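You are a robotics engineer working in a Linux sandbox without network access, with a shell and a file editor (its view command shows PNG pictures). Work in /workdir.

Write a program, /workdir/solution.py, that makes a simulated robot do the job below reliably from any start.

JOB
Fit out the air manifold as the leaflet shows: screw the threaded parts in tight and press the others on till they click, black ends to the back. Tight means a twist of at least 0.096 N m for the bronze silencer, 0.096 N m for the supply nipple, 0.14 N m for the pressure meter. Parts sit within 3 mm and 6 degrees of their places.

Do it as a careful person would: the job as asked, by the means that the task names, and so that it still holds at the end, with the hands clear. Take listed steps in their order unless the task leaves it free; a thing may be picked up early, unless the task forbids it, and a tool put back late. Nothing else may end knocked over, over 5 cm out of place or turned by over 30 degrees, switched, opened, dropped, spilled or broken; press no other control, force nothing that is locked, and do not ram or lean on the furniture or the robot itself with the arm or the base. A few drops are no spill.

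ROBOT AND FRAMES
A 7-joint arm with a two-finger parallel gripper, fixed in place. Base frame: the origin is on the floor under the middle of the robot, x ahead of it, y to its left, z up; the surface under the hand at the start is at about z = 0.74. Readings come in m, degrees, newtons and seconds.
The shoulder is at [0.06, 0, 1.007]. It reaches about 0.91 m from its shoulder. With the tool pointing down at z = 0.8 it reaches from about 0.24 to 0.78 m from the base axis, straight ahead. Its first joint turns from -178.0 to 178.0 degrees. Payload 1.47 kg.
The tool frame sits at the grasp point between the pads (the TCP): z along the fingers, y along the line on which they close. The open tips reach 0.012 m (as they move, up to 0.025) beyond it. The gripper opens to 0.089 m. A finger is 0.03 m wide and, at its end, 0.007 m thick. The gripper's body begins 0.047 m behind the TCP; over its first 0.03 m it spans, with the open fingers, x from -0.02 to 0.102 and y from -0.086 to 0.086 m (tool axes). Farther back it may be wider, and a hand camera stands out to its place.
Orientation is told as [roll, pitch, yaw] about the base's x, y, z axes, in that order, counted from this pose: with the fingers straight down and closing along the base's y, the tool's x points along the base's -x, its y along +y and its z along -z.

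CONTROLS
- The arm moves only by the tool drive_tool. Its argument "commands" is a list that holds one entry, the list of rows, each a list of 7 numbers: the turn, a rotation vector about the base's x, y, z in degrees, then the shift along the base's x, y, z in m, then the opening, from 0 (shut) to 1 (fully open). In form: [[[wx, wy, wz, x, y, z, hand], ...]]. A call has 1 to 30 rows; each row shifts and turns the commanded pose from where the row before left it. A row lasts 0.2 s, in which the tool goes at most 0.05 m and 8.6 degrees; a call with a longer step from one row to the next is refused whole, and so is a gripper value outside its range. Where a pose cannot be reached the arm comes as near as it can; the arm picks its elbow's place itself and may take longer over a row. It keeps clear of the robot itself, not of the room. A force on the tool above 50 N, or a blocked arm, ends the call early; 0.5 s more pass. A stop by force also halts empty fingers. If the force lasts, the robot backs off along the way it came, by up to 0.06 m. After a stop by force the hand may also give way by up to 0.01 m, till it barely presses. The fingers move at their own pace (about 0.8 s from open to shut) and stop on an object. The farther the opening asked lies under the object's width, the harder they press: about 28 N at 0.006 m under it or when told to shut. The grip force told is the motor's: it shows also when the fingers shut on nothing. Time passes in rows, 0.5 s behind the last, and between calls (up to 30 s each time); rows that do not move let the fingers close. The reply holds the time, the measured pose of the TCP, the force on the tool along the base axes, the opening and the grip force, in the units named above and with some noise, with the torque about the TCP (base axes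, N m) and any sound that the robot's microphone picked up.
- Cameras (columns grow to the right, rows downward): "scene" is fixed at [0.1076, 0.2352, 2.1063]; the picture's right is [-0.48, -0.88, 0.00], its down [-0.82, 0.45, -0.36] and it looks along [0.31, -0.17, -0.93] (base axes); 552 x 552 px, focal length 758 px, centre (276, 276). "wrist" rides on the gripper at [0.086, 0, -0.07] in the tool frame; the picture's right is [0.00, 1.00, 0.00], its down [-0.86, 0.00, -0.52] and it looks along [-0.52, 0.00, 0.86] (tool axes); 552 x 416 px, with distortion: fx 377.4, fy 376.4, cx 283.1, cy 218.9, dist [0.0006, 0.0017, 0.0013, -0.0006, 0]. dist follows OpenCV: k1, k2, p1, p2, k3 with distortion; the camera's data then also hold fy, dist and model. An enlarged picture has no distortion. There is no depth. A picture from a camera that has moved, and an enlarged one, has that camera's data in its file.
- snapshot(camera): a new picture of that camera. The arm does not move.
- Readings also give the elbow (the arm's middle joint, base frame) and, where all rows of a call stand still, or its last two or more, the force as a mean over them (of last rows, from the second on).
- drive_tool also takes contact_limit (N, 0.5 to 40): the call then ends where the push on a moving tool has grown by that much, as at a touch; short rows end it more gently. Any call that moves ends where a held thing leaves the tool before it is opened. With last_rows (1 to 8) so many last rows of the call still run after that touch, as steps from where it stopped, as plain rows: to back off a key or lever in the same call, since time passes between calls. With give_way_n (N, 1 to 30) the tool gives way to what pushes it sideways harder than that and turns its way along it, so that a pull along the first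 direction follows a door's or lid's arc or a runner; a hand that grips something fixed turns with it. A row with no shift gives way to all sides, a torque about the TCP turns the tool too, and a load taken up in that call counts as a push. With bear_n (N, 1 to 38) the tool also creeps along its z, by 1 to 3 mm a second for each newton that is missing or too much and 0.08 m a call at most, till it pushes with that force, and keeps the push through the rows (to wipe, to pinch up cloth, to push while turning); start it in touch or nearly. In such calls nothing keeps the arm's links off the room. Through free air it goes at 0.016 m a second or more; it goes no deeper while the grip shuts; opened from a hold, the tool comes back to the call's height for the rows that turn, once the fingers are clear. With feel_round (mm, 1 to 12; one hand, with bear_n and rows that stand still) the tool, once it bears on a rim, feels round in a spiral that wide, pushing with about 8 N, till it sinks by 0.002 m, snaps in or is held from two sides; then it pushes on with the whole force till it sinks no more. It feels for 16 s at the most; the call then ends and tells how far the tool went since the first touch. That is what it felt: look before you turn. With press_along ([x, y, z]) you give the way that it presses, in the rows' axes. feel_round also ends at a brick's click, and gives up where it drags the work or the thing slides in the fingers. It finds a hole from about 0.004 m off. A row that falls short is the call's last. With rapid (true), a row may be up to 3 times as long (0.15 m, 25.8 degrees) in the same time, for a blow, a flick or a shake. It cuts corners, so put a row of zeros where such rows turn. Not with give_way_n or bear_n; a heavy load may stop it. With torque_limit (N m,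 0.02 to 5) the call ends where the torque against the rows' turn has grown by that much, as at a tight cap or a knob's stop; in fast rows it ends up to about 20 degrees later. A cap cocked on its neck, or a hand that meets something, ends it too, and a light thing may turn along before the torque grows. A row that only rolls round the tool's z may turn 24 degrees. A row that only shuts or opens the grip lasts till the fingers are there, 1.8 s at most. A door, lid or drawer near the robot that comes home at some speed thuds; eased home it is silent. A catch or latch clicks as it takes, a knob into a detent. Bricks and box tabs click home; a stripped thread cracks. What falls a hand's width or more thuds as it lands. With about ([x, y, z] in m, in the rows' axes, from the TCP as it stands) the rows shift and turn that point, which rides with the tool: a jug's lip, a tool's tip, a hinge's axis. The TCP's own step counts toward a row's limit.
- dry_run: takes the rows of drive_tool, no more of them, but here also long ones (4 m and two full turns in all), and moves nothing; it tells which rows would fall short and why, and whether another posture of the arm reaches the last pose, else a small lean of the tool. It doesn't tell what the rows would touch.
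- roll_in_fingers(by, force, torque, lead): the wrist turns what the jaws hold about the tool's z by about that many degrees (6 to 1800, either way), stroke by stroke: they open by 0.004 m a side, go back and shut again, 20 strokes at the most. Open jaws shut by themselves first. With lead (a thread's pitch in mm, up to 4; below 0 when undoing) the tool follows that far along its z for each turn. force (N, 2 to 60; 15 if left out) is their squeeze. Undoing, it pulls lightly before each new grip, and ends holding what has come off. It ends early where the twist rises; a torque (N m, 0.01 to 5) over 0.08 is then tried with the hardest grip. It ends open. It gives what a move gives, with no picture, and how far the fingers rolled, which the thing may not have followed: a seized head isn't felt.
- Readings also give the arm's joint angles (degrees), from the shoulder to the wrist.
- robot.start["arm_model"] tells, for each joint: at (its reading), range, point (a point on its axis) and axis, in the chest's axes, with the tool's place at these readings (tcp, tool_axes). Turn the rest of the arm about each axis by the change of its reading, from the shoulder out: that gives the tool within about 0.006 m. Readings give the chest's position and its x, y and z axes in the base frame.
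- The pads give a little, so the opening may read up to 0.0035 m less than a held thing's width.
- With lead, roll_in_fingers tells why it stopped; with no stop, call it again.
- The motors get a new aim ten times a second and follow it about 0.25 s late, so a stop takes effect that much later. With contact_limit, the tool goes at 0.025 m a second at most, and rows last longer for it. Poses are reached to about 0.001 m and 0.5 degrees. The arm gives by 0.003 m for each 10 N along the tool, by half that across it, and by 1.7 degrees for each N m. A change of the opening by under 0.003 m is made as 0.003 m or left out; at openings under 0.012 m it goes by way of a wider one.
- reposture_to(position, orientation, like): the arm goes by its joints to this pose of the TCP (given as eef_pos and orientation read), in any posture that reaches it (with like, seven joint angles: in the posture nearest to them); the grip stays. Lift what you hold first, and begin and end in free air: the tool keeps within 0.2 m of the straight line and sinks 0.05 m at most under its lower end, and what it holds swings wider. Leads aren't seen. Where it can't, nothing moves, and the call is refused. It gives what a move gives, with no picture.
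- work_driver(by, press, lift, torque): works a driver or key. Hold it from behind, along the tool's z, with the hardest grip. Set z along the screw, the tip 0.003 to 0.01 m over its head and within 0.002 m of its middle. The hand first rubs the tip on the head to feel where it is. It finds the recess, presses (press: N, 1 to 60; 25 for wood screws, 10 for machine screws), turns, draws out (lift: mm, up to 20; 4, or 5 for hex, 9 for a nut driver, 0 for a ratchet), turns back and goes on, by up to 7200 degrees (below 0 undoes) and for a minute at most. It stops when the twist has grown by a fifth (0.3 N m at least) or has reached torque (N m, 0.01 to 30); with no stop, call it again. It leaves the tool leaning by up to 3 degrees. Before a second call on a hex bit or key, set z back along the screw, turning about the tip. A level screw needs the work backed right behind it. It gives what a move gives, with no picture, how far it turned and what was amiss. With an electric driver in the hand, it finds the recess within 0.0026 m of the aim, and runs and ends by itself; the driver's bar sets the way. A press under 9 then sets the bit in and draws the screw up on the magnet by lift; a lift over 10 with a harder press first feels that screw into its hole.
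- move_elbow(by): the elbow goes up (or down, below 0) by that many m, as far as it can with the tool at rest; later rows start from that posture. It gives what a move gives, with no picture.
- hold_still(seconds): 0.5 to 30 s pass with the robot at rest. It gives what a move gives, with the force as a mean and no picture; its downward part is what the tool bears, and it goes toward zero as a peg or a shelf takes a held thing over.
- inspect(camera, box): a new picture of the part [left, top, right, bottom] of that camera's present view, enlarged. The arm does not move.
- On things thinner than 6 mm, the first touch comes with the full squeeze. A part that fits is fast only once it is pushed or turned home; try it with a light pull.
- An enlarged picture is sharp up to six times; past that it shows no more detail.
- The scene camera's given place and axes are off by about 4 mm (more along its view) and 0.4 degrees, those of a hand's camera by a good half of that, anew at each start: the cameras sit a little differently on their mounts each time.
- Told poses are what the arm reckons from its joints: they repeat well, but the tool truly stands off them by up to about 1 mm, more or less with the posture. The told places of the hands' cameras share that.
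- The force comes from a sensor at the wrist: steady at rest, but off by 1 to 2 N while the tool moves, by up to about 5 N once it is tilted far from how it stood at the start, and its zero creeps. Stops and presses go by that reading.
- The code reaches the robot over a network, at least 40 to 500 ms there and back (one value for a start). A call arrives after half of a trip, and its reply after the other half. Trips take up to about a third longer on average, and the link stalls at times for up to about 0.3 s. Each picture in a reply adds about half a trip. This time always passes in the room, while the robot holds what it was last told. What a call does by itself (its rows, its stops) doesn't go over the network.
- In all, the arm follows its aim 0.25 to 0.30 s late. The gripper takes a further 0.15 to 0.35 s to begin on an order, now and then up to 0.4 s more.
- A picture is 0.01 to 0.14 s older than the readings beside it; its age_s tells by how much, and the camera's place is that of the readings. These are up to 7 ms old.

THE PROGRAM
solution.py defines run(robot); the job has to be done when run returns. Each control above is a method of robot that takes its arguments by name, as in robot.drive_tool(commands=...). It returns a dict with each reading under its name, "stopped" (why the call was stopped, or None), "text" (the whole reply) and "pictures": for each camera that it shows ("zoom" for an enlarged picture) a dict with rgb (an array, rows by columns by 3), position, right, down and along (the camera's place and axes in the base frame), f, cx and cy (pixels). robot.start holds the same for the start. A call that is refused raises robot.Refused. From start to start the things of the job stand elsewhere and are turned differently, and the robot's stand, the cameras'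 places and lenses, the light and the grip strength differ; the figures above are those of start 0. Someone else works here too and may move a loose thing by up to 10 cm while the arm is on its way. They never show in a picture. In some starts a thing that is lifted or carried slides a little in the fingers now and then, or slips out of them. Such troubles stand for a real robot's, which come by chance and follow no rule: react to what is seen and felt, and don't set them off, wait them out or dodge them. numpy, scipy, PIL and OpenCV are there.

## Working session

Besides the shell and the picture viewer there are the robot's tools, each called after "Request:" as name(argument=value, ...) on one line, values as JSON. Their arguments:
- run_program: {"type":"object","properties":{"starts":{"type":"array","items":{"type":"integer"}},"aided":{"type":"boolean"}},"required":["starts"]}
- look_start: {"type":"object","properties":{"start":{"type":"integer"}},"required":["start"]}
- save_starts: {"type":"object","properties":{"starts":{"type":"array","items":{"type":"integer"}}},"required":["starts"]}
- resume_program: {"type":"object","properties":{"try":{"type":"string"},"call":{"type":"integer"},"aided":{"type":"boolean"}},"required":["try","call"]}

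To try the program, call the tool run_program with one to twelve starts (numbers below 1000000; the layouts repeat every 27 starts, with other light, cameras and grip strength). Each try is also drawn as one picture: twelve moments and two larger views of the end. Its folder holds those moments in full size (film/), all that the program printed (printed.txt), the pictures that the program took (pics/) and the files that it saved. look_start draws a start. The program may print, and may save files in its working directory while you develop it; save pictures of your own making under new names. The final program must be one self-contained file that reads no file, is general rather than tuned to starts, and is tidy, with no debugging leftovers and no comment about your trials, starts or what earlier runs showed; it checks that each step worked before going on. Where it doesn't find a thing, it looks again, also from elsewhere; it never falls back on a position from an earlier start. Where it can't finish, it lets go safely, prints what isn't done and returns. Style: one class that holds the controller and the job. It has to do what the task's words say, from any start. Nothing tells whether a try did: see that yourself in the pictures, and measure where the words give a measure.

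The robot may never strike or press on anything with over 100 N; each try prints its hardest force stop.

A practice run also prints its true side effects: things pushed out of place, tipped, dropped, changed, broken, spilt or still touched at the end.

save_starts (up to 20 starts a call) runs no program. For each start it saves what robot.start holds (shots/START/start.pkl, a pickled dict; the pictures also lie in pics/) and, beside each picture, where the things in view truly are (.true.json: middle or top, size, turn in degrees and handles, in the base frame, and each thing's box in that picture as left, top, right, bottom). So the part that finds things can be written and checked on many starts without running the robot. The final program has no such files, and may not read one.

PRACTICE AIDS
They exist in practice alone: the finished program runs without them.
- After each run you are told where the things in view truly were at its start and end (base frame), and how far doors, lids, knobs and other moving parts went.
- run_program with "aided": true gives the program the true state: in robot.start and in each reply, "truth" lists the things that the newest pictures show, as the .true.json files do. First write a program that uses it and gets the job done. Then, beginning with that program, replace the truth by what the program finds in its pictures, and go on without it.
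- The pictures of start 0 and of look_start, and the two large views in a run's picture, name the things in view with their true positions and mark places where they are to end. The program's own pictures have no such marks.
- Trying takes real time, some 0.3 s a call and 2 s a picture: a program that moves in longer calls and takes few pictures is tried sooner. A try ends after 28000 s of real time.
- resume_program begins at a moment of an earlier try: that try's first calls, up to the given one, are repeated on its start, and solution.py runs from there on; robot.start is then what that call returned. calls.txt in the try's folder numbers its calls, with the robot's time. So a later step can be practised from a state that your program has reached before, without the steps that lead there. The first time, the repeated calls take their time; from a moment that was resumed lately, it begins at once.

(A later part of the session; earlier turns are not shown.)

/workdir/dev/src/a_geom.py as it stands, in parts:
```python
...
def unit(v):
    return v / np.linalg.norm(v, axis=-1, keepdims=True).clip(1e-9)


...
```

```bash
cd /workdir; cat dev/src/c_vision.py; cat dev/devrun.py dev/exp4.py dev/lg.sh solution.py
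```

```text
from b_models import *
#---


# ---------------------------------------------------------------- pictures

MAT_COLOUR = np.array([70.0, 84.0, 75.0])
HUES = dict(red=(2, 14, 0.17), orange=(34, 12, 0.22), brass=(66, 26, 0.2), yellow=(77, 14, 0.4),
            green=(142, 16, 0.31), blue=(245, 28, 0.15))
CUBE = np.array(np.meshgrid([-1, 1], [-1, 1], [-1, 1])).reshape(3, -1).T
NOTHING = np.zeros((0, 4, 4)), np.zeros((0, 4))


def ramp(values, zero, one):
    return np.clip((values - zero) / (one - zero), 0, 1)


def tones(rgb):
    """Brightness, redness and yellowness."""
    red, green, blue = np.moveaxis(rgb, -1, 0)
    value = np.maximum(np.maximum(red, green), blue)
    return value, (red - green) / (value + 12), (green - blue) / (value + 12)


def likeness(colour, rgb):
    """From 0 to 1, how well pixels pass for a colour."""
    value, a, b = tones(rgb)
    strength = np.hypot(a, b)
    if colour in HUES:
        hue, width, least = HUES[colour]
        off = np.abs((np.degrees(np.arctan2(b, a)) - hue + 180) % 360 - 180)
        return ramp(off, 1.5 * width, width) * ramp(strength, 0.75 * least, 1.25 * least)
    if colour == 'mat':
        return ramp(-a, 0.04, 0.08) * ramp(b, -0.08, -0.02)
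    neutral = ramp(strength, 0.2, 0.12) * ramp(-a, 0.11, 0.05)
    if colour == 'white':
        return neutral * ramp(value, 65, 115)
    if colour == 'black':
        return np.maximum(neutral * ramp(value, 105, 70), ramp(value, 28, 18))
    return neutral if colour == 'grey' else np.maximum(neutral, 0.6 * ramp(strength, 0.4, 0.3))


def contrast(colour, inner, outer):
    """How much two sets of pixels differ, for an edge with that colour on its inner side."""
    red, green, blue = np.moveaxis(outer - inner, -1, 0)
    light = (red + green + blue) / 3
    change = np.sqrt(0.3 * light ** 2 + 2 * (red - green) ** 2 + (green - blue) ** 2)
    return change * (light > 0) if colour == 'shade' else change


def edge_evidence(colour, inner, outer):
    level = (tones(inner)[0] + tones(outer)[0]) / 2
    alike = 0 if colour in ('shade', 'metal', 'grey') else likeness(colour, outer)
    return likeness(colour, inner) * (1 - 0.5 * alike) * ramp(contrast(colour, inner, outer) / (level + 20), 0.03, 0.16)


def mat_gains(pictures):
    """The factors that give the bench mat, which fills most of a wide picture, its usual colour."""
    pixels = np.concatenate([picture['rgb'][::4, ::4].reshape(-1, 3) for picture in pictures]).astype(float)
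    return MAT_COLOUR / np.median(pixels[pixels[:, 1] > 1.08 * pixels[:, 0]], axis=0)


def view_of(picture, gains, mount=np.eye(4), hand=None):
    """A picture with its camera; `mount` corrects the camera's told place and `hand` is what blocks its sight."""
    axes = Rotation.from_matrix(np.transpose([picture['right'], picture['down'], picture['along']])).as_matrix()
    focal, centre = np.array([picture['f'], picture.get('fy', picture['f'])]), np.array([picture['cx'], picture['cy']]) - 0.5
    rgb = picture['rgb']
    if picture.get('dist') is not None:
        matrix = np.array([[focal[0], 0, centre[0]], [0, focal[1], centre[1]], [0, 0, 1]])
        rgb = cv2.undistort(rgb, matrix, np.array(picture['dist']))
    rgb = cv2.GaussianBlur(np.float32(rgb * gains), (0, 0), 0.7)
    return Record(rgb=rgb, frame=pose(picture['position'], axes) @ mount, focal=focal, centre=centre, hand=hand)


def project(view, points):
    local = (points - view.frame[:3, 3]) @ view.frame[:3, :3]
    return local[..., :2] / local[..., 2:].clip(0.01) * view.focal + view.centre


def rays(view, pixels):
    flat = (pixels - view.centre) / view.focal
    return np.concatenate([flat, np.ones_like(flat[..., :1])], axis=-1) @ view.frame[:3, :3].T


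def on_level(view, pixel, heights):
    ray = rays(view, np.asarray(pixel, float))
    return view.frame[:3, 3] + ray * ((heights - view.frame[2, 3]) / ray[..., 2])[..., None]


def in_picture(view, pixels, border=2):
    return np.all((pixels > border) & (pixels < np.array(view.rgb.shape[1::-1]) - 1 - border), axis=-1)


def first_hits(eyes, points, solids):
    """How far in front of each point the line of sight enters each solid; minus infinity where it misses it."""
    frames, sizes = solids
    axes = np.float32(frames[:, :3, :3].transpose(1, 2, 0).reshape(3, -1))
    start = (np.float32(points) @ axes).reshape(len(points), 3, -1) - np.float32(inverse(frames)[:, :3, 3].T * -1)
    way = (np.float32(unit(points - eyes)) @ axes).reshape(start.shape) + np.float32(1e-9)
    half, radius = np.float32(sizes[:, :3] + sizes[:, 3:] * [1, 1, 0]).T, np.float32(sizes[:, 3])
    middle, span = -start / way, half / np.abs(way)
    enter, leave = (middle - span).max(axis=1), (middle + span).min(axis=1)
    flat = way[:, 0] ** 2 + way[:, 1] ** 2
    middle = -(start[:, 0] * way[:, 0] + start[:, 1] * way[:, 1]) / flat
    square = middle ** 2 - (start[:, 0] ** 2 + start[:, 1] ** 2 - radius ** 2) / flat
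    span = np.where(radius > 0, np.sqrt(square.clip(0)), np.inf)
    enter, leave = np.maximum(enter, middle - span), np.minimum(leave, middle + span)
    return np.where(enter < leave, -enter, -np.inf)


def in_sight(view, points, others=None):
    """Which points lie in the picture, with neither the hand nor the other solids before them."""
    seen = in_picture(view, project(view, points))
    for solids in (view.hand, others):
        if solids is not None and seen.any():
            seen[seen] = first_hits(view.frame[:3, 3], points[seen], solids).max(axis=1) < 0.7 * MM
    return seen


def outline(shape, frames, view):
    """For each pose of a model, the edge points that show as a border of their colour.

    Returns the pose's and the point's number, the point in the base frame, and the direction out of its piece."""
    eyes = (inverse(frames) @ view.frame[:, 3])[:, :3]
    facing = [eyes @ face.T > np.sum(face * shape.points, axis=1) for face in shape.faces.transpose(1, 0, 2)]
    crease = facing[0] & facing[1] & shape.creased
    which, index = np.nonzero((facing[0] != facing[1]) | crease)
    points, own = shape.points[index], shape.piece[index]
    out = unit(np.cross(points - eyes[which], shape.tangents[index]))
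    out[np.sum(out * shape.faces[index].sum(axis=1), axis=1) < 0] *= -1
    hits = first_hits(eyes[which], points + 0.3 * MM * out, shape.solids)
    hits[np.arange(len(own)), own] = -np.inf
    merges = (shape.colours[:, None] == shape.colours)[own] & (hits > -np.inf) & ~shape.creased[index, None]
    keep = ~np.any(merges | (hits > 1.2 * MM), axis=1)
    which, axes = which[keep], frames[which[keep], :3, :3]
    return which, index[keep], (axes @ points[keep, :, None])[..., 0] + frames[which, :3, 3], (axes @ out[keep, :, None])[..., 0]


def sample(rgb, pixels):
    return cv2.remap(rgb, *np.float32(np.moveaxis(pixels, -1, 0)), cv2.INTER_LINEAR, borderMode=cv2.BORDER_REPLICATE)


def find_edges(shape, frame, view, reach, others=None):
    """Looks across the model's outline, up to `reach` either way, for the edges that the picture shows."""
    _, index, points, out = outline(shape, frame[None], view)
    seen = in_sight(view, points, others)
    if seen.sum() < 5:
        return None
    index, points, out = index[seen], points[seen], out[seen]
    pixel = np.linalg.norm(points - view.frame[:3, 3], axis=1) / view.focal[0]
    pitch = np.maximum(reach / 6, 0.6 * pixel)
    steps = np.arange(-9, 10)
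    profile = sample(view.rgb, project(view, points[:, None] + (pitch[:, None] * steps)[..., None] * out[:, None]))
    evidence, slope = np.zeros((2, len(points), 13))
    colours = shape.colours[shape.piece[index]]
    for colour in set(colours):
        rows = profile[colours == colour]
        evidence[colours == colour] = edge_evidence(colour, rows[:, :-6], rows[:, 6:])
        slope[colours == colour] = contrast(colour, rows[:, 2:-4], rows[:, 4:-2])
    inner = slope[:, 1:-1]
    peaks = (inner >= slope[:, :-2]) & (inner > slope[:, 2:])
    merit = peaks * evidence[:, 1:-1] * np.sqrt(inner / slope.max(axis=1, keepdims=True).clip(1e-6))
    best = (merit * np.exp(-(steps[4:-4] / 6) ** 2)).argmax(axis=1)
    before, top, after = (slope[np.arange(len(points)), best + k] for k in range(3))
    offsets = (best - 5 + (0.5 * (after - before) / (2 * top - before - after).clip(1e-6)).clip(-0.5, 0.5)) * pitch
    return Record(points=points, out=out, offsets=offsets, pitch=pitch, index=index,
                  merit=merit[np.arange(len(points)), best], lengths=shape.lengths[index])


def fit(shape, frame, views, spread, reaches=(3, 2, 1.2, 0.8), axes=np.eye(3), others=None, calibrate=False):
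    """Moves a model till its outline lies on the pictures' edges.

    `spread` tells how far it may be off along and about the given axes (mm, degrees). With `calibrate` the
    camera's mount is corrected as well. Returns the pose, the share of the outline that is confirmed, the
    confirmed length less a charge for the rest, and the mount's correction."""
    units = np.repeat([MM, np.radians(1)], 3)
    prior = (np.append(spread, np.repeat([3, 0.4], 3) if calibrate else np.full(6, 1e-4)) * np.tile(units, 2)) ** -2.0
    total, mount, share, gain = np.zeros(12), np.eye(4), 0.0, 0.0
    for reach in reaches:
        centre, rows, found = carry(frame, shape.middle), [], []
        for view in views:
            view = Record(**{**vars(view), 'frame': view.frame @ mount})
            edges = find_edges(shape, frame, view, reach * MM, others)
            if edges:
                found.append(edges)
                rows.append(np.hstack([edges.out @ axes, np.cross(edges.points - centre, edges.out) @ axes,
                                       -edges.out @ view.frame[:3, :3], np.zeros_like(edges.out)]))
                rows[-1][:, 9:] = -np.cross(edges.points - view.frame[:3, 3], edges.out) @ view.frame[:3, :3]
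        if not found:
            break
        rows = np.concatenate(rows)
        offsets, pitch, merit, lengths = (np.concatenate([getattr(edges, name) for edges in found])
                                          for name in ('offsets', 'pitch', 'merit', 'lengths'))
        weights = merit / (pitch + 0.1 * MM) ** 2 * min(1, 30 * len(found) / len(rows))
        step = np.zeros(12)
        for scale in (4, 2.5, 1.5, 1.5):
            robust = weights / (1 + ((offsets - rows @ step) / (scale * pitch)) ** 2) ** 2
            step = np.linalg.solve(rows.T @ (rows * robust[:, None]) + np.diag(prior),
                                   rows.T @ (robust * offsets) - prior * total)
        total += step
        about = pose(centre, axes)
        frame, mount = about @ nudge(step[:6]) @ inverse(about) @ frame, mount @ nudge(step[6:])
        confirmed = ramp(merit, 0.1, 0.5) * ramp(np.abs(offsets - rows @ step) / np.maximum(pitch, 0.25 * MM), 3, 1.5)
        share, gain = confirmed @ lengths / lengths.sum(), (confirmed - 0.35) @ lengths
    return Record(frame=frame, share=share, gain=gain, mount=mount)


def guesses(shape, frames, view, slack, count=3):
    """The likeliest few of many poses of a model, each moved level by up to `slack` to where it suits best."""
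    middle = carry(frames[0], shape.middle)
    scale = view.focal[0] / np.linalg.norm(middle - view.frame[:3, 3])
    step = max(1.0, 0.025 * shape.size * scale)
    play = int(slack * scale / step + 1)
    half = int(1.1 * shape.size * scale / step) + play
    corner = project(view, middle) - half * step
    blurred = cv2.blur(view.rgb, (int(step) | 1,) * 2)
    grid = np.moveaxis(np.mgrid[:2 * half + 1, :2 * half + 1][::-1], 0, -1) * step + corner
    shifted = np.array([sample(blurred, grid + 1.5 * step * np.array([np.cos(way), np.sin(way)]))
                        for way in np.arange(12) * np.pi / 6])
    seen = in_sight(view, on_level(view, grid[::3, ::3].reshape(-1, 2), middle[2])).reshape(len(grid[::3]), -1)
    seen = cv2.resize(np.float32(seen), grid.shape[:2], interpolation=cv2.INTER_NEAREST)
    names, numbers = np.unique(shape.colours, return_inverse=True)
    maps = np.array([(edge_evidence(name, np.roll(shifted, 6, axis=0), shifted) - 0.35) * seen for name in names], np.float32)
    windows = np.lib.stride_tricks.sliding_window_view(maps, (2 * play + 1,) * 2, axis=(2, 3))
    which, index, points, out = outline(shape, frames, view)
    pixels = project(view, points)
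    across = project(view, points + MM * out) - pixels
    way = np.rint(np.arctan2(across[:, 1], across[:, 0]) * 6 / np.pi).astype(int) % 12
    column, row = np.rint((pixels - corner) / step - play).astype(int).clip(0, windows.shape[2] - 1).T
    votes = windows[numbers[shape.piece[index]], way, row, column].reshape(len(which), -1)
    scores = csr_matrix((np.float32(shape.lengths[index]), (which, np.arange(len(which)))), (len(frames), len(which))) @ votes
    chosen = []
    for k in np.argsort(-scores.max(axis=1)):
        if all(np.abs(frames[k, :3, :3] - other[:3, :3]).max() > 0.4 for other in chosen):
            centre = carry(frames[k], shape.middle)
            shift = (np.array(divmod(scores[k].argmax(), 2 * play + 1))[::-1] - play) * step
            chosen.append(pose(on_level(view, project(view, centre) + shift, centre[2]) - centre) @ frames[k])
            if len(chosen) == count:
                break
    return chosen


def spots(view, colour, radius, level, others=None):
    """The pixels at the middle of patches of a colour that are at least about that large, off the known solids."""
    size = radius * view.focal[0] / np.linalg.norm(on_level(view, view.centre, level) - view.frame[:3, 3])
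    shrink = max(1.0, size / 2.5)
    small = cv2.resize(view.rgb, None, fx=1 / shrink, fy=1 / shrink, interpolation=cv2.INTER_AREA)
    mask = np.float32(likeness(colour, small))
    for frame, sizes in zip(*joined([solids for solids in (view.hand, others) if solids is not None] + [NOTHING])):
        corners = carry(frame, CUBE * (sizes[:3] + sizes[3] * np.array([0.9, 0.9, 0])))
        if np.any((corners - view.frame[:3, 3]) @ view.frame[:3, 2] > 0.02):
            cv2.fillConvexPoly(mask, cv2.convexHull(np.int32(project(view, corners) / shrink)), 0)
    cover = sum(weight * cv2.GaussianBlur(mask, (0, 0), width * size / shrink, borderType=cv2.BORDER_CONSTANT)
                for weight, width in ((1, 0.8), (0.3, 2)))
    rows, columns = np.nonzero((cover > 0.42) & (cover == cv2.dilate(cover, np.ones((9, 9)))))
    pixels = (np.stack([columns, rows], axis=1)[np.argsort(-cover[rows, columns])] + 0.5) * shrink - 0.5
    apart = [k for k, pixel in enumerate(pixels) if np.all(np.linalg.norm(pixels[:k] - pixel, axis=1) > 1.5 * size)]
    return pixels[apart]


def poses_at(view, pixel, rests, anchor, yaw_step):
    """The resting poses, turned every way, with the anchor point where that pixel shows it."""
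    frames = (turn(Z, np.arange(0, 360, yaw_step))[:, None] @ rests).reshape(-1, 4, 4)
    anchors = (frames @ np.append(anchor, 1))[:, :3]
    return pose(on_level(view, pixel, anchors[:, 2]) - anchors) @ frames


def find_fixture(shape, views, rest, colour, radius, anchor, slack):
    """The best match for a large thing that stands on the bench."""
    fits, coarse = [], shape.size / MM / 25
    for view in views:
        for pixel in spots(view, colour, radius, carry(rest, anchor)[2])[:5]:
            if within_reach(on_level(view, pixel, carry(rest, anchor)[2]), 1.2):
                rough = guesses(shape, poses_at(view, pixel, rest[None], anchor, 4), view, slack, 1)[0]
                frames = poses_at(view, project(view, carry(rough, anchor)), rest[None], anchor, 4)
                fits += [fit(shape, frame, [view], (30, 30, 3, 0.3, 0.3, 8), (coarse, coarse / 2, 3))
                         for frame in guesses(shape, frames, view, slack / 3, 2)]
    fits = [fit(shape, found.frame, views, (9, 9, 5, 0.3, 0.3, 3), (9, 6, 4))
            for found in sorted(fits, key=lambda found: -found.gain)[:4]]
    return max(fits, key=lambda found: found.gain, default=None)


def within_reach(point, distance=1.0):
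    return point[0] > 0.15 and np.hypot(point[0], point[1]) < distance


def match_part(kind, view, pixel, level, others):
    """The best few fits of a part that rests on that level, about where the pixel shows it."""
    frames = poses_at(view, pixel, raised(kind.rests, level), kind.anchor, 7.5)
    return [fit(kind.shape, frame, [view], (4, 4, 1, 2, 2, 6), (3, 1.5, 1), others=others)
            for frame in guesses(kind.shape, frames, view, 0.4 * kind.shape.size)]


def bench_outline(views, level):
    """The polygon round all that the pictures show of the bench mat."""
    points = []
    for view in views:
        mask = cv2.erode(np.uint8(likeness('mat', cv2.blur(view.rgb, (5, 5))) > 0.9), np.ones((7, 7)))
        patches = cv2.findContours(mask, cv2.RETR_EXTERNAL, cv2.CHAIN_APPROX_SIMPLE)[0]
        if patches:
            points.append(on_level(view, max(patches, key=cv2.contourArea)[:, 0], level))
    return cv2.convexHull(np.float32(np.concatenate(points)[:, :2]))


def inside(polygon, point):
    return cv2.pointPolygonTest(polygon, (float(point[0]), float(point[1])), True)


def find_parts(kinds, views, level, bench, others):
    """The parts of these kinds that the pictures show on the bench, apart from the known solids."""
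    found, known = [], placed(np.eye(4), others, 2 * MM)
    for kind in kinds:
        for view in views:
            masked = known
            for pixel in spots(view, kind.colour, kind.radius, level + 0.01, known):
                point = on_level(view, pixel, level + 0.012)
                if within_reach(point) and inside(bench, point) > 0.02 and (
                        masked is known or in_sight(view, point[None], known)[0]):
                    best = max(match_part(kind, view, pixel, level, others), key=lambda match: match.gain)
                    solids = placed(best.frame, kind.shape.solids)
                    if best.gain > 0.3 * kind.shape.size and clearance(solids, others)[0] > -6 * MM:
                        overall = fit(kind.shape, best.frame, views, (2, 2, 1, 1, 1, 3), (2, 1.5), others=others)
                        found.append(Record(kind=kind, frame=best.frame, floor=level, gain=best.gain + overall.gain))
                        if best.share > 0.75 and best.gain > 1.4 * kind.shape.size:
                            known = joined([known, solids])
    return found


def find_on_top(kinds, view, fixture, sizes, others):
    """The parts of these kinds that a picture shows on a fixture's top, which has those half sizes."""
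    found, floor = [], fixture[2, 3]
    for kind in kinds:
        lines = [np.linspace(-half, half, int(half / (0.35 * kind.shape.size)) + 2) for half in sizes[:2]]
        points = carry(fixture, np.array(np.meshgrid(*lines, 0.01)).reshape(3, -1).T)
        for pixel in project(view, points[in_sight(view, points)]):
            best = max(match_part(kind, view, pixel, floor, others), key=lambda match: match.gain)
            if best.share > 0.5 and best.gain > 0.6 * kind.shape.size:
                found.append(Record(kind=kind, frame=best.frame, floor=floor, gain=1.5 * best.gain))
    return found


def solids_of(part, margin=0.0):
    return placed(part.frame, part.kind.shape.solids, margin)


def distinct(found, wanted):
    """The matches that explain the most, no two in the same room and no more of a kind than are wanted."""
    kept, wanted = [], list(wanted)
    for match in sorted(found, key=lambda match: -match.gain):
        if match.kind.name in wanted and all(clearance(solids_of(match), solids_of(other))[0] > -4 * MM for other in kept):
            kept.append(match)
            wanted.remove(match.kind.name)
    return kept
import sys,os; sys.path.insert(0,'/workdir/dev/src')
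import e_job
from e_job import *
import traceback
class Dev(ManifoldJob):
    n=0
    def keep(self,tag,view,*items):
        self.n+=1; os.makedirs('k',exist_ok=True)
        t=self.reply['t']
        pickle.dump((Record(**{**vars(view),'rgb':np.uint8(view.rgb.clip(0,255)+.5)}),[([k for k,v in {**MODELS,'M':MANIFOLD,'H':HOLDER}.items() if v is s][0],f) for s,f in items],self.tool),open(f'k/{t:07.1f}_{self.n:03d}_{tag}.pkl','wb'))
def go(robot,steps=None,patch=None,cls=Dev):
    sys.stdout=open('out.txt','w',buffering=1)
    s=int(os.getcwd().split('start')[-1])
    job=cls(robot); job.number=s
    if patch: patch(job,s)
    try:
        job.run(*([[STEPS[i] for i in (steps(s) if callable(steps) else steps)]] if steps is not None else []))
    except Exception: traceback.print_exc(file=sys.stdout)
    job.trace('END cpu',time.process_time())
import devrun
from devrun import *
def patch(job,s):
    e_job.SOFT = s==16
def go(robot): devrun.go(robot,lambda s:(0,1,4,5,8,9,12),patch)
#!/bin/bash
# usage: lg.sh run starts... ; env G = grep -v pattern
r=$1; shift
for s in "$@"; do echo "#### $s"; sed "s/; the commanded pose is now the measured one//; s/the tool went since the first touch/went/; s/stopped in row [0-9]*: it sank and bears again, or is held from two sides/SANK/; s/, /,/g; s/  */ /g; s/stopped: the twist at the wrist rose to the torque asked for/TIGHT/" /workdir/runs/${r}_start$s/out.txt | grep -v -E "${G:-^$}" | cut -c1-${W:-300}; done
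import sys; sys.path.insert(0,'/workdir/dev')
import exp3
def run(robot):
    exp3.go(robot)
```

```bash
cd /workdir; cat dev/exp3.py; cat runs/015_start16/calls.txt | tail -30 | cut -c1-200; cat runs/015_start16/out.txt | cut -c1-250 | head -60
```

```text
from devrun import *
def go(robot):
    sys.stdout=open('out.txt','w',buffering=1)
    def show(tag,r): print(tag,r['t'],r['eef_pos'],r['orientation'],r['contact_force'],r['stopped'],[l for l in r['text'].split('\n') if l.startswith(('heard','stops','mean'))],r.get('heard'))
    show('start',robot.start); print(list(robot.start))
    def back(): 
        show('up',robot.drive_tool(commands=[[[0,0,0,0,0,.002,0]]*4+[[0]*7]]))
        show('touch',robot.drive_tool(commands=[[[0,0,0,0,0,-.002,0]]*10],contact_limit=3))
    show('bear20',robot.drive_tool(commands=[[[0]*7]*10],bear_n=20)); show('still',robot.hold_still(seconds=.5)); back()
    show('bear20gw',robot.drive_tool(commands=[[[0]*7]*10],bear_n=20,give_way_n=4)); back()
    show('bear32',robot.drive_tool(commands=[[[0]*7]*10],bear_n=32)); back()
    show('bear38',robot.drive_tool(commands=[[[0]*7]*15],bear_n=38)); back()
    show('rows30',robot.drive_tool(commands=[[[0,0,0,-.0006,0,-.002,0]]*15+[[0]*7]],contact_limit=34)); 
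    show('up',robot.drive_tool(commands=[[[0,0,0,.002,0,.01,0]]*5]))
    print(robot.inspect(camera='wrist',box=[100,100,300,300])['text'][:300])
279 578.9 s drive_tool
280 581.1 s drive_tool
281 582.1 s drive_tool
282 583.5 s drive_tool
283 584.9 s drive_tool
284 587.1 s drive_tool
285 588.3 s drive_tool
286 590.6 s drive_tool
287 590.7 s inspect
288 591.6 s reposture_to
289 592.7 s hold_still
290 594.5 s drive_tool
291 595.9 s drive_tool
292 598.2 s drive_tool
293 600.8 s drive_tool
294 601.9 s hold_still
295 603.5 s drive_tool
296 604.6 s drive_tool
297 607.2 s drive_tool
298 608.8 s drive_tool
299 609.9 s drive_tool
300 612.5 s drive_tool
301 614.1 s drive_tool
302 615.2 s drive_tool
303 618.8 s drive_tool
304 620.3 s drive_tool
305 621.5 s drive_tool
306 625.3 s drive_tool
307 626.9 s drive_tool
308 626.9 s inspect
start 598.2 [0.691, 0.0611, 0.85] [0.1, 0.2, -89.8] [-0.7, 0.3, 1.0] stopped in row 9: the force on the tool changed by as much as was asked; the commanded pose now lies on the row's line, as far along as the tool got [] None
['stopped', 'text', 't', 'eef_pos', 'orientation', 'contact_force', 'ft_torque', 'grip_width', 'gripper_force', 'joint angles', 'elbow', "joints allow a turn about the tool's z of", 'chest position', 'chest axes', 'stopped in row 9', 'truth', 'pictur
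bear20 600.8 [0.6923, 0.0612, 0.8498] [0.7, 0.1, -89.9] [-9.5, -1.1, 19.8] None ['mean force: [-8.24, -0.84, 17.25]'] None
still 601.9 [0.6923, 0.0612, 0.8498] [0.7, 0.1, -89.9] [-9.4, -1.0, 19.7] None ['mean force: [-9.41, -1.06, 19.73]'] None
up 603.5 [0.6921, 0.0612, 0.8498] [0.7, 0.2, -90.0] [-3.6, -0.4, 9.7] None [] None
touch 604.6 [0.6921, 0.0611, 0.85] [0.7, 0.2, -90.0] [-0.7, 0.1, 1.3] stopped in row 3: the force on the tool changed by as much as was asked; the commanded pose now lies on the row's line, as far along as the tool got [] None
bear20gw 607.2 [0.6928, 0.0613, 0.8494] [1.3, 0.1, -90.0] [-4.1, -0.6, 19.9] None ['mean force: [-4.68, -0.48, 16.82]'] None
up 608.8 [0.6922, 0.0611, 0.8497] [1.0, 0.2, -90.0] [0.0, 0.3, 9.4] None [] None
touch 609.9 [0.6928, 0.0611, 0.85] [1.1, 0.2, -90.0] [-1.0, 0.1, 1.6] stopped in row 3: the force on the tool changed by as much as was asked; the commanded pose now lies on the row's line, as far along as the tool got [] None
bear32 612.5 [0.6947, 0.0613, 0.8499] [2.0, 0.2, -90.0] [-14.5, -1.2, 30.9] None ['mean force: [-13.11, -1.33, 26.08]'] None
up 614.1 [0.6946, 0.0613, 0.8499] [1.7, 0.3, -90.0] [-10.3, -1.4, 21.0] None [] None
touch 615.2 [0.6944, 0.0614, 0.85] [1.3, 0.1, -90.0] [-2.0, -0.3, 3.3] stopped in row 3: the force on the tool changed by as much as was asked; the commanded pose now lies on the row's line, as far along as the tool got [] None
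bear38 618.8 [0.6954, 0.0615, 0.8503] [2.1, 0.1, -90.0] [-18.1, -2.0, 36.7] None ['mean force: [-17.0, -1.92, 32.42]'] None
up 620.3 [0.6953, 0.0615, 0.8504] [2.0, 0.2, -89.9] [-11.8, -1.4, 26.5] None [] None
touch 621.5 [0.6949, 0.0616, 0.8503] [1.5, -0.1, -89.8] [-3.0, -0.3, 3.3] stopped in row 3: the force on the tool changed by as much as was asked; the commanded pose now lies on the row's line, as far along as the tool got [] None
rows30 625.3 [0.6934, 0.0616, 0.8499] [3.1, 0.0, -89.7] [-1.9, -0.5, 4.2] stopped in row 16: the force on the tool changed by as much as was asked; the commanded pose now lies on the row's line, as far along as the tool got [] None
up 626.9 [0.7031, 0.0611, 0.8983] [3.0, 0.1, -89.8] [-0.4, 0.2, -0.2] None [] None
2.08 times; it has an f, cx and cy of its own
```

```bash
cd /workdir; G='travel|hover|down|grip|study|site|held|plan' W=220 bash dev/lg.sh 014 15 | grep -A14 -E "===== \('(red|blank|cap)" | head -10; grep -n -B3 -A3 "snap" runs/014_start15/out.txt | cut -c1-260 | head -70
```

```text
 322.8 ===== ('cap',34,120) cpu 15.91
 353.5 beside True -0.51
 354.6 refit 0.85 [0.07,-0.0,-0.49] [-0.12,1.76,0.12]
 360.1 entry False [-0.98,0.21,1.62] early 0.0 [-1.3,0.2,2.6]
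 364.6 >> ['went: [0.0005,-0.0002,-0.0034]','heard: snap','SANK'] F [0.7,0.1,0.0] w 0.03 z 0.8
 367.4 proud 0.98 [-0.33,-0.12,0.96]
 367.4 ===== ('red',20,63) cpu 18.86
 397.6 bench True [0.42,0.52,0.05] [0.2,0.5,0.0]
 434.6 bench True [0.12,0.53,-1.78] [0.2,0.4,0.2]
 462.9 beside True 0.05
55-  353.5    beside True -0.51
56-  354.6    refit 0.85 [0.07, -0.0, -0.49] [-0.12, 1.76, 0.12]
57-  360.1    entry False [-0.98, 0.21, 1.62] early 0.0 [-1.3, 0.2, 2.6]
58:  364.6    >> ['the tool went since the first touch: [0.0005, -0.0002, -0.0034]', 'heard: snap', 'stopped in row 3: it sank and bears again, or is held from two sides; the commanded pose is now the measured one'] F [0.7, 0.1, 0.0] w 0.03 z 0.8
59-  367.4    proud 0.98 [-0.33, -0.12, 0.96]
60-  367.4 ===== ('red', 20, 63) cpu 18.86
61-  375.0 study red shares 0.75 0.74 tilt 91.12 at [620.88, 393.09, 751.7] low -0.78
--
79-  462.9    beside True 0.05
80-  463.9    refit 0.81 [-0.1, 0.08, 0.05] [-0.07, -0.15, 0.18]
81-  468.7    entry True [0.66, -0.33, 4.78] early 0.0 [0.1, -0.3, -2.1]
82:  479.0    >> ['the tool went since the first touch: [-0.0005, -0.0003, -0.0066]', 'heard: snap', 'stopped in row 3: it sank and bears again, or is held from two sides; the commanded pose is now the measured one'] F [0.8, -0.7, -1.1] w 0.06 z 0.8
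83-  482.0    proud 0.85 [-0.07, -0.25, -0.27]
84-  482.0 ===== ('blank', 20, -63) cpu 25.65
85-  491.7 study blank shares 0.94 0.94 tilt 0.19 at [438.35, 321.91, 750.0] low 0.71
--
92-  510.6    beside True 0.02
93-  511.6    refit 0.91 [-0.09, 0.01, 0.04] [-0.1, 0.07, -0.03]
94-  516.7    entry True [-0.05, -0.23, 0.98] early 0.0 [0.2, 0.4, 0.1]
95:  523.8    >> ['the tool went since the first touch: [-0.0003, 0.0, -0.0017]', 'heard: snap', 'stopped in row 3: it sank and bears again, or is held from two sides; the commanded pose is now the measured one'] F [0.9, 0.1, -0.8] w 0.06 z 0.8
96-  526.6    proud 0.95 [0.03, -0.1, -0.57]
97-  526.6 ===== ('fitting', -38, 63) cpu 27.64
98-  536.0 study fitting shares 0.72 0.73 tilt 89.89 at [721.65, 245.77, 747.73] low -0.39
--
141-  680.5    beside True -0.57
142-  681.6    refit 0.91 [0.41, -0.02, -0.56] [-0.15, 0.15, -0.06]
143-  686.9    entry True [-0.07, -0.16, 1.19] early 0.0 [0.4, 0.3, 0.1]
144:  696.1    >> ['the tool went since the first touch: [-0.0007, -0.0008, -0.0014]', 'heard: snap', 'stopped in row 3: it sank and bears again, or is held from two sides; the commanded pose is now the measured one'] F [0.6, 1.6, -1.2] w 0.02 z 0.8
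145-  698.9    proud 0.95 [-0.08, -0.02, -0.39]
146-  698.9 ===== ('stopper', -38, -63) cpu 35.38
147-  705.8 study stopper shares 0.79 0.8 tilt 89.92 at [509.45, -3.36, 748.1] low -0.07
--
171-  799.3    entry True [-0.09, 0.61, 8.6] early 0.0 [0.4, -0.2, -0.2]
172-  802.1    >> ['the tool went since the first touch: [-0.0006, -0.0005, -0.0074]', 'stopped in row 3: it sank and bears again, or is held from two sides; the commanded pose is now the measured one'] F [0.6, 0.5, 0.4] w 0.02 z 0.81
173-  802.1    felt [-0.79, -0.19, 1.1] [0.6, 0.5, 0.4]
174:  811.8    >> ['the tool went since the first touch: [-0.001, -0.0004, -0.0015]', 'heard: snap', 'stopped in row 3: it sank and bears again, or is held from two sides; the commanded pose is now the measured one'] F [2.2, 1.2, -1.2] w 0.02 z 0.8
175-  814.7    proud 0.95 [-0.14, 0.04, -0.09]
176-  819.1 END cpu 39.3
```

```bash
cd /workdir; cat > dev/exp3.py <<'E'
from devrun import *
def go(robot):
    sys.stdout=open('out.txt','w',buffering=1)
    def show(tag,r): print(tag,r['t'],r['eef_pos'],r['orientation'],r['contact_force'],r['ft_torque'],r['stopped'],[l for l in r['text'].split('\n') if l.startswith(('heard','stops'))]); return r
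    r=show('start',robot.start)
    for slant in (0.15,0.3):
        line=unit(np.array([-slant,0,-1.]))
        for k in range(8):
            felt=-np.array(r['contact_force'])
            want=line*min(38,felt@line+9)
            step=(want-felt)*0.7*MM
            r=show(f'{slant} {np.round(step/MM,1)}',robot.drive_tool(commands=[[[0,0,0,*(step/3).tolist(),0]]*3+[[0]*7]*2]))
            if 'snap' in r['text']: break
        if 'snap' in r['text']: break
        r=show('up',robot.drive_tool(commands=[[[0,0,0,0,0,.003,0]]*5+[[0]*7]*2]))
    show('up',robot.drive_tool(commands=[[[0,0,0,.002,0,.01,0]]*7]))
E
grep -n "drive_tool" runs/015_start16/calls.txt | sed -n '1,3p'; tail -22 runs/015_start16/calls.txt | head -8
```

```text
37:37 46.5 s drive_tool
43:43 55.1 s drive_tool
54:54 67.7 s drive_tool
287 590.7 s inspect
288 591.6 s reposture_to
289 592.7 s hold_still
290 594.5 s drive_tool
291 595.9 s drive_tool
292 598.2 s drive_tool
293 600.8 s drive_tool
294 601.9 s hold_still
```

Request:
resume_program(try="015_start16", call=292, aided=true)

```text
start 16: the program ran to its end; ended at 607 s after 5 calls; force stops 0; side effects: none; picture: runs/016_start16/film.png
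truly, at the start (base frame, m): red solenoid valve middle [0.591, 0.347, 0.752], turned 56.0 degrees; green solenoid valve middle [0.832, 0.281, 0.752], turned -81.0 degrees; blue solenoid valve middle [0.684, 0.254, 0.752], turned -57.0 degrees; blanking plate middle [0.541, -0.078, 0.749], turned -141.0 degrees; hose fitting middle [0.772, -0.305, 0.748], turned 153.0 degrees; hose fitting middle [0.561, -0.227, 0.748], turned 76.0 degrees; hose fitting middle [0.492, -0.259, 0.748], turned -46.0 degrees; port stopper middle [0.756, -0.154, 0.748], turned 34.0 degrees; bronze silencer middle [0.462, -0.121, 0.749], turned -29.0 degrees; bronze silencer middle [0.542, -0.161, 0.749], turned -122.0 degrees; supply nipple middle [0.686, -0.199, 0.749], turned -108.0 degrees; pressure meter middle [0.727, -0.365, 0.759], turned -123.0 degrees; regulator cap middle [0.525, 0.13, 0.752], turned 171.0 degrees
truly, at the end (base frame, m): red solenoid valve middle [0.685, 0.063, 0.801], turned -90.0 degrees; green solenoid valve middle [0.832, 0.281, 0.752], turned -81.0 degrees; blue solenoid valve middle [0.684, 0.254, 0.752], turned -57.0 degrees; blanking plate middle [0.541, -0.078, 0.749], turned -141.0 degrees; hose fitting middle [0.772, -0.305, 0.748], turned 153.0 degrees; hose fitting middle [0.561, -0.227, 0.748], turned 76.0 degrees; hose fitting middle [0.492, -0.259, 0.748], turned -46.0 degrees; port stopper middle [0.756, -0.154, 0.748], turned 34.0 degrees; bronze silencer middle [0.462, -0.121, 0.749], turned -29.0 degrees; bronze silencer middle [0.702, -0.11, 0.79], turned -90.0 degrees; supply nipple middle [0.686, -0.199, 0.749], turned -108.0 degrees; pressure meter middle [0.635, 0.122, 0.786], turned 65.0 degrees; regulator cap middle [0.698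, 0.12, 0.788], turned 169.0 degrees; valve block leaflet middle [0.954, -0.038, 0.873], turned -89.0 degrees
```

```bash
cd /workdir; cat runs/016_start16/out.txt | cut -c1-250 | tail -n +2
```

```text
0.15 [-1.5  0.2 -6.1] 599.8 [0.6916, 0.0612, 0.8496] [0.6, 0.1, -89.9] [-0.4, -0.4, 7.5] [-0.06, -0.07, 0.01] None []
0.15 [-2.  -0.3 -6.1] 601.4 [0.6911, 0.0612, 0.8495] [1.2, 0.2, -89.9] [0.0, -0.3, 14.5] [-0.06, -0.04, 0.0] None []
0.15 [-2.4 -0.2 -6. ] 603.0 [0.6907, 0.0611, 0.8494] [1.6, 0.2, -89.9] [0.7, -0.4, 19.5] [-0.03, -0.12, 0.0] None []
0.15 [-2.5 -0.3 -6. ] 604.6 [0.6891, 0.061, 0.8487] [1.9, 0.2, -89.9] [-3.0, 0.0, 26.9] [-0.07, -0.05, -0.01] None ['heard: snap']
up 606.6 [0.6963, 0.0608, 0.8954] [0.1, 0.2, -89.8] [-0.6, 0.1, 0.1] [-0.03, -0.09, 0.0] None []
```

```bash
cd /workdir; G='hover|down|study|missing' W=200 bash dev/lg.sh 014 15 | sed -n '/fitting.,-38,63/,$p' | head -75
```

```text
 526.6 ===== ('fitting',-38,63) cpu 27.64
 536.0 plan fitting lay w 16.0 theta 101.89 lean 12.0 costs 0.88 5.51 early 0.0
 546.7 grip 16.0 [0.3,0.4,-0.1]
 559.8 bench True [-0.14,0.04,-0.32] [0.3,0.9,0.4]
 572.5 plan fitting lay ROUGH w 22.93 theta 145.36 lean 64.0 costs 2.27 5.76 early 0.01
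 583.0 grip 16.8 [0.1,0.5,-0.1]
 593.1 bench True [-0.04,-0.29,0.41] [-0.1,0.4,0.5]
 604.7 plan fitting stand w 16.0 theta 26.06 lean 64.0 costs 3.77 1.43 early 6.23
 615.3 grip 16.0 [0.2,0.3,-0.4]
 623.9 held shares 0.94 0.94 shift [-1.36,0.64,-1.28] turn [0.11,-0.18,-0.08]
 623.9 site share 0.93 [-0.6,0.62,0.11]
 627.5 beside True -0.51
 628.5 refit 0.87 [1.21,0.0,-1.12] [1.06,0.01,0.1]
 628.5 AGAIN 5.42 8.88
 632.0 held shares 0.83 0.83 shift [0.57,0.33,0.58] turn [0.34,0.3,-0.24]
 632.0 site share 0.87 [-0.2,0.62,-0.2]
 635.6 beside True -0.25
 636.6 refit 0.79 [0.47,0.04,-0.48] [0.49,0.1,0.11]
 636.6 AGAIN 5.15 8.77
 640.6 held shares 0.79 0.82 shift [-0.45,-0.16,-0.1] turn [-0.18,-1.8,0.03]
 640.6 site share 0.88 [-0.4,0.56,0.01]
 643.9 beside True -0.05
 644.9 refit 0.79 [-0.08,0.01,0.0] [-0.14,0.18,-0.01]
 644.9 AGAIN 5.35 8.41
 648.4 held shares 0.8 0.81 shift [-0.11,-0.33,0.1] turn [-0.95,-1.05,0.35]
 648.4 site share 0.92 [-0.56,0.63,-0.06]
 651.8 beside True 0.08
 652.8 refit 0.82 [-0.26,0.0,0.21] [-0.18,0.06,-0.02]
 655.9 entry False [-0.07,0.24,7.56] early 7.52 [0.5,0.3,-0.1]
 658.7 plan fitting fit w 16.0 theta 0.07 lean 0.04 costs 0.99 0.24 early 0.0
 669.4 grip 16.0 [0.4,0.1,-0.3]
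 677.0 held shares 0.93 0.93 shift [0.06,0.17,0.18] turn [-0.87,-0.08,0.11]
 677.0 site share 0.94 [-0.55,0.36,0.19]
 680.5 beside True -0.57
 681.6 refit 0.91 [0.41,-0.02,-0.56] [-0.15,0.15,-0.06]
 686.9 entry True [-0.07,-0.16,1.19] early 0.0 [0.4,0.3,0.1]
 696.1 >> ['went: [-0.0007,-0.0008,-0.0014]','heard: snap','SANK'] F [0.6,1.6,-1.2] w 0.02 z 0.8
 698.9 proud 0.95 [-0.08,-0.02,-0.39]
 698.9 ===== ('stopper',-38,-63) cpu 35.38
 705.8 plan stopper lay w 16.0 theta 89.92 lean 0.0 costs 0.2 4.95 early 0.0
 716.0 grip 16.0 [0.5,0.0,-0.1]
 727.8 bench True [-0.23,0.29,-0.11] [0.3,0.5,0.3]
 736.5 plan stopper stand w 16.0 theta 31.22 lean 59.0 costs 4.44 1.35 early 5.29
 750.1 grip 16.0 [0.5,0.2,-0.3]
 761.7 held shares 1.0 1.0 shift [-1.04,0.53,-0.99] turn [0.13,-1.27,0.24]
 761.7 site share 0.88 [-0.58,0.7,0.09]
 765.1 beside True -0.4
 766.2 refit 0.99 [0.99,0.05,-1.04] [0.88,-0.23,0.04]
 770.7 entry False [-0.57,0.16,6.56] early 6.88 [0.9,0.0,-0.6]
 773.5 plan stopper fit w 16.0 theta 0.07 lean 0.02 costs 0.87 0.23 early 0.0
 783.9 grip 16.0 [0.8,-0.6,0.0]
 790.3 held shares 0.85 0.86 shift [-0.25,0.14,-0.13] turn [-1.97,-0.66,0.18]
 790.3 site share 1.0 [-0.6,0.55,0.14]
 793.8 beside True -0.19
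 794.8 refit 0.84 [0.16,-0.03,-0.19] [-0.37,0.06,-0.16]
 799.3 entry True [-0.09,0.61,8.6] early 0.0 [0.4,-0.2,-0.2]
 802.1 >> ['went: [-0.0006,-0.0005,-0.0074]','SANK'] F [0.6,0.5,0.4] w 0.02 z 0.81
 802.1 felt [-0.79,-0.19,1.1] [0.6,0.5,0.4]
 811.8 >> ['went: [-0.001,-0.0004,-0.0015]','heard: snap','SANK'] F [2.2,1.2,-1.2] w 0.02 z 0.8
 814.7 proud 0.95 [-0.14,0.04,-0.09]
 819.1 END cpu 39.3
```

```bash
cd /workdir; G='hover|down|study|missing|grip|site' W=160 bash dev/lg.sh 014 15 16 | grep -A7 -E "plan (fitting|stopper|silencer|meter) stand" | grep -v -E "^--|bench" | head -70
```

```text
 174.2 plan silencer stand w 16.0 theta 33.0 lean 64.0 costs 3.98 2.24 early 0.0
 195.7 held shares 0.89 0.89 shift [-1.06,-0.77,-1.14] turn [-0.99,0.49,1.47]
 199.1 beside True 0.42
 200.1 refit 0.87 [-0.45,0.01,0.77] [-0.1,-0.21,-0.47]
 204.6 entry True [0.52,0.45,7.95] early 0.0 [-1.0,1.2,0.0]
 208.4 >> ['went: [-0.0009,0.0003,-0.008]','SANK'] F [-0.8,0.7,0.9] w 0.02 z 0.79
 208.4 felt [-0.48,0.15,-0.15] [-0.8,0.7,0.9]
 211.5 plan silencer fit w 22.0 theta 0.01 lean 0.1 costs 1.82 0.18 early 0.0
 604.7 plan fitting stand w 16.0 theta 26.06 lean 64.0 costs 3.77 1.43 early 6.23
 623.9 held shares 0.94 0.94 shift [-1.36,0.64,-1.28] turn [0.11,-0.18,-0.08]
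 627.5 beside True -0.51
 628.5 refit 0.87 [1.21,0.0,-1.12] [1.06,0.01,0.1]
 628.5 AGAIN 5.42 8.88
 632.0 held shares 0.83 0.83 shift [0.57,0.33,0.58] turn [0.34,0.3,-0.24]
 635.6 beside True -0.25
 636.6 refit 0.79 [0.47,0.04,-0.48] [0.49,0.1,0.11]
 736.5 plan stopper stand w 16.0 theta 31.22 lean 59.0 costs 4.44 1.35 early 5.29
 761.7 held shares 1.0 1.0 shift [-1.04,0.53,-0.99] turn [0.13,-1.27,0.24]
 765.1 beside True -0.4
 766.2 refit 0.99 [0.99,0.05,-1.04] [0.88,-0.23,0.04]
 770.7 entry False [-0.57,0.16,6.56] early 6.88 [0.9,0.0,-0.6]
 773.5 plan stopper fit w 16.0 theta 0.07 lean 0.02 costs 0.87 0.23 early 0.0
 790.3 held shares 0.85 0.86 shift [-0.25,0.14,-0.13] turn [-1.97,-0.66,0.18]
 793.8 beside True -0.19
 44.2 plan meter stand w 40.0 theta 25.17 lean 25.0 costs 0.49 0.37 early 0.0
meter: the meter is not where it was; trying again
 58.3 gone meter 0.01 -92.02
 58.3 new meter [762.76,-461.66,760.83] 4.4
 65.2 plan meter lay w 38.0 theta 90.0 lean 45.0 costs 2.23 1.3 early 0.0
 99.7 plan meter stand w 40.0 theta 44.62 lean 45.0 costs 0.81 1.03 early 0.0
 124.2 held shares 0.54 0.73 shift [-2.7,-1.78,-1.17] turn [-0.11,-1.08,0.06]
 127.4 beside True 0.57
 128.4 refit 0.71 [-0.41,-0.01,1.11] [-1.52,1.94,0.08]
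 133.4 entry False [-0.1,0.35,0.97] early 1.49 [-0.1,-0.8,-0.8]
 136.1 plan meter fit w 40.0 theta 0.02 lean 0.02 costs 0.4 0.19 early 0.0
 156.2 held shares 0.78 0.78 shift [0.14,0.09,0.1] turn [-1.0,0.07,0.05]
 159.5 beside True 0.33
 285.9 plan silencer stand w 16.0 theta 36.7 lean 59.0 costs 2.94 2.33 early 0.0
 302.4 REFUSED [-40.1,26.3,-3.8,115.4,62.6,73.9,-141.0] [-29.78,40.03,-4.55,84.11,47.57,57.91,74.74] [0.67,-0.26,0.86] [-0.01,-36.69,45.14] True
 316.4 held shares 0.88 0.87 shift [0.13,-2.54,-0.12] turn [0.53,1.29,-0.15]
 319.7 beside True 0.31
 320.7 refit 0.88 [-1.0,0.01,1.08] [0.57,-0.94,-0.21]
 325.6 entry False [-0.39,-0.57,1.67] early 0.0 [-1.2,-0.1,2.7]
 328.4 plan silencer fit w 22.0 theta 0.02 lean 0.01 costs 1.74 0.21 early 0.0
 347.4 held shares 0.91 0.91 shift [0.21,-0.66,0.19] turn [0.22,0.4,-0.92]
 833.9 plan fitting stand w 16.0 theta 31.59 lean 59.0 costs 4.33 1.38 early 5.11
 857.3 held shares 0.91 0.89 shift [-0.06,-1.74,0.31] turn [0.41,-2.41,0.04]
 861.4 beside True -0.38
 862.4 refit 0.83 [1.44,-0.05,-1.27] [0.32,0.67,-0.04]
 867.1 entry False [-0.05,-0.16,3.84] early 4.1 [-1.1,-1.2,0.3]
 869.9 plan fitting fit w 16.0 theta 0.0 lean 0.01 costs 0.91 0.25 early 0.0
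 886.2 held shares 0.95 0.96 shift [-0.02,-0.01,0.07] turn [-0.12,-0.01,-0.15]
 889.5 beside True 0.18
 948.0 plan stopper stand w 16.0 theta 30.79 lean 59.0 costs 4.51 1.48 early 5.19
 963.7 REFUSED [59.4,9.2,1.4,137.4,83.3,-47.9,-39.7] [16.94,16.49,-0.7,125.07,66.32,-9.46,28.2] [0.65,0.06,0.9] [-42.91,3.71,97.29] True
 973.1 held shares 0.79 0.79 shift [-1.11,-1.94,-0.93] turn [5.04,-0.57,-2.73]
 976.3 beside True 0.15
 977.3 refit 0.76 [-0.4,-0.09,0.41] [-0.4,-0.69,-0.03]
 977.3 AGAIN 5.5 8.05
 980.8 held shares 0.76 0.76 shift [0.04,0.17,-0.11] turn [0.23,0.25,0.2]
 984.0 beside True 0.03
```

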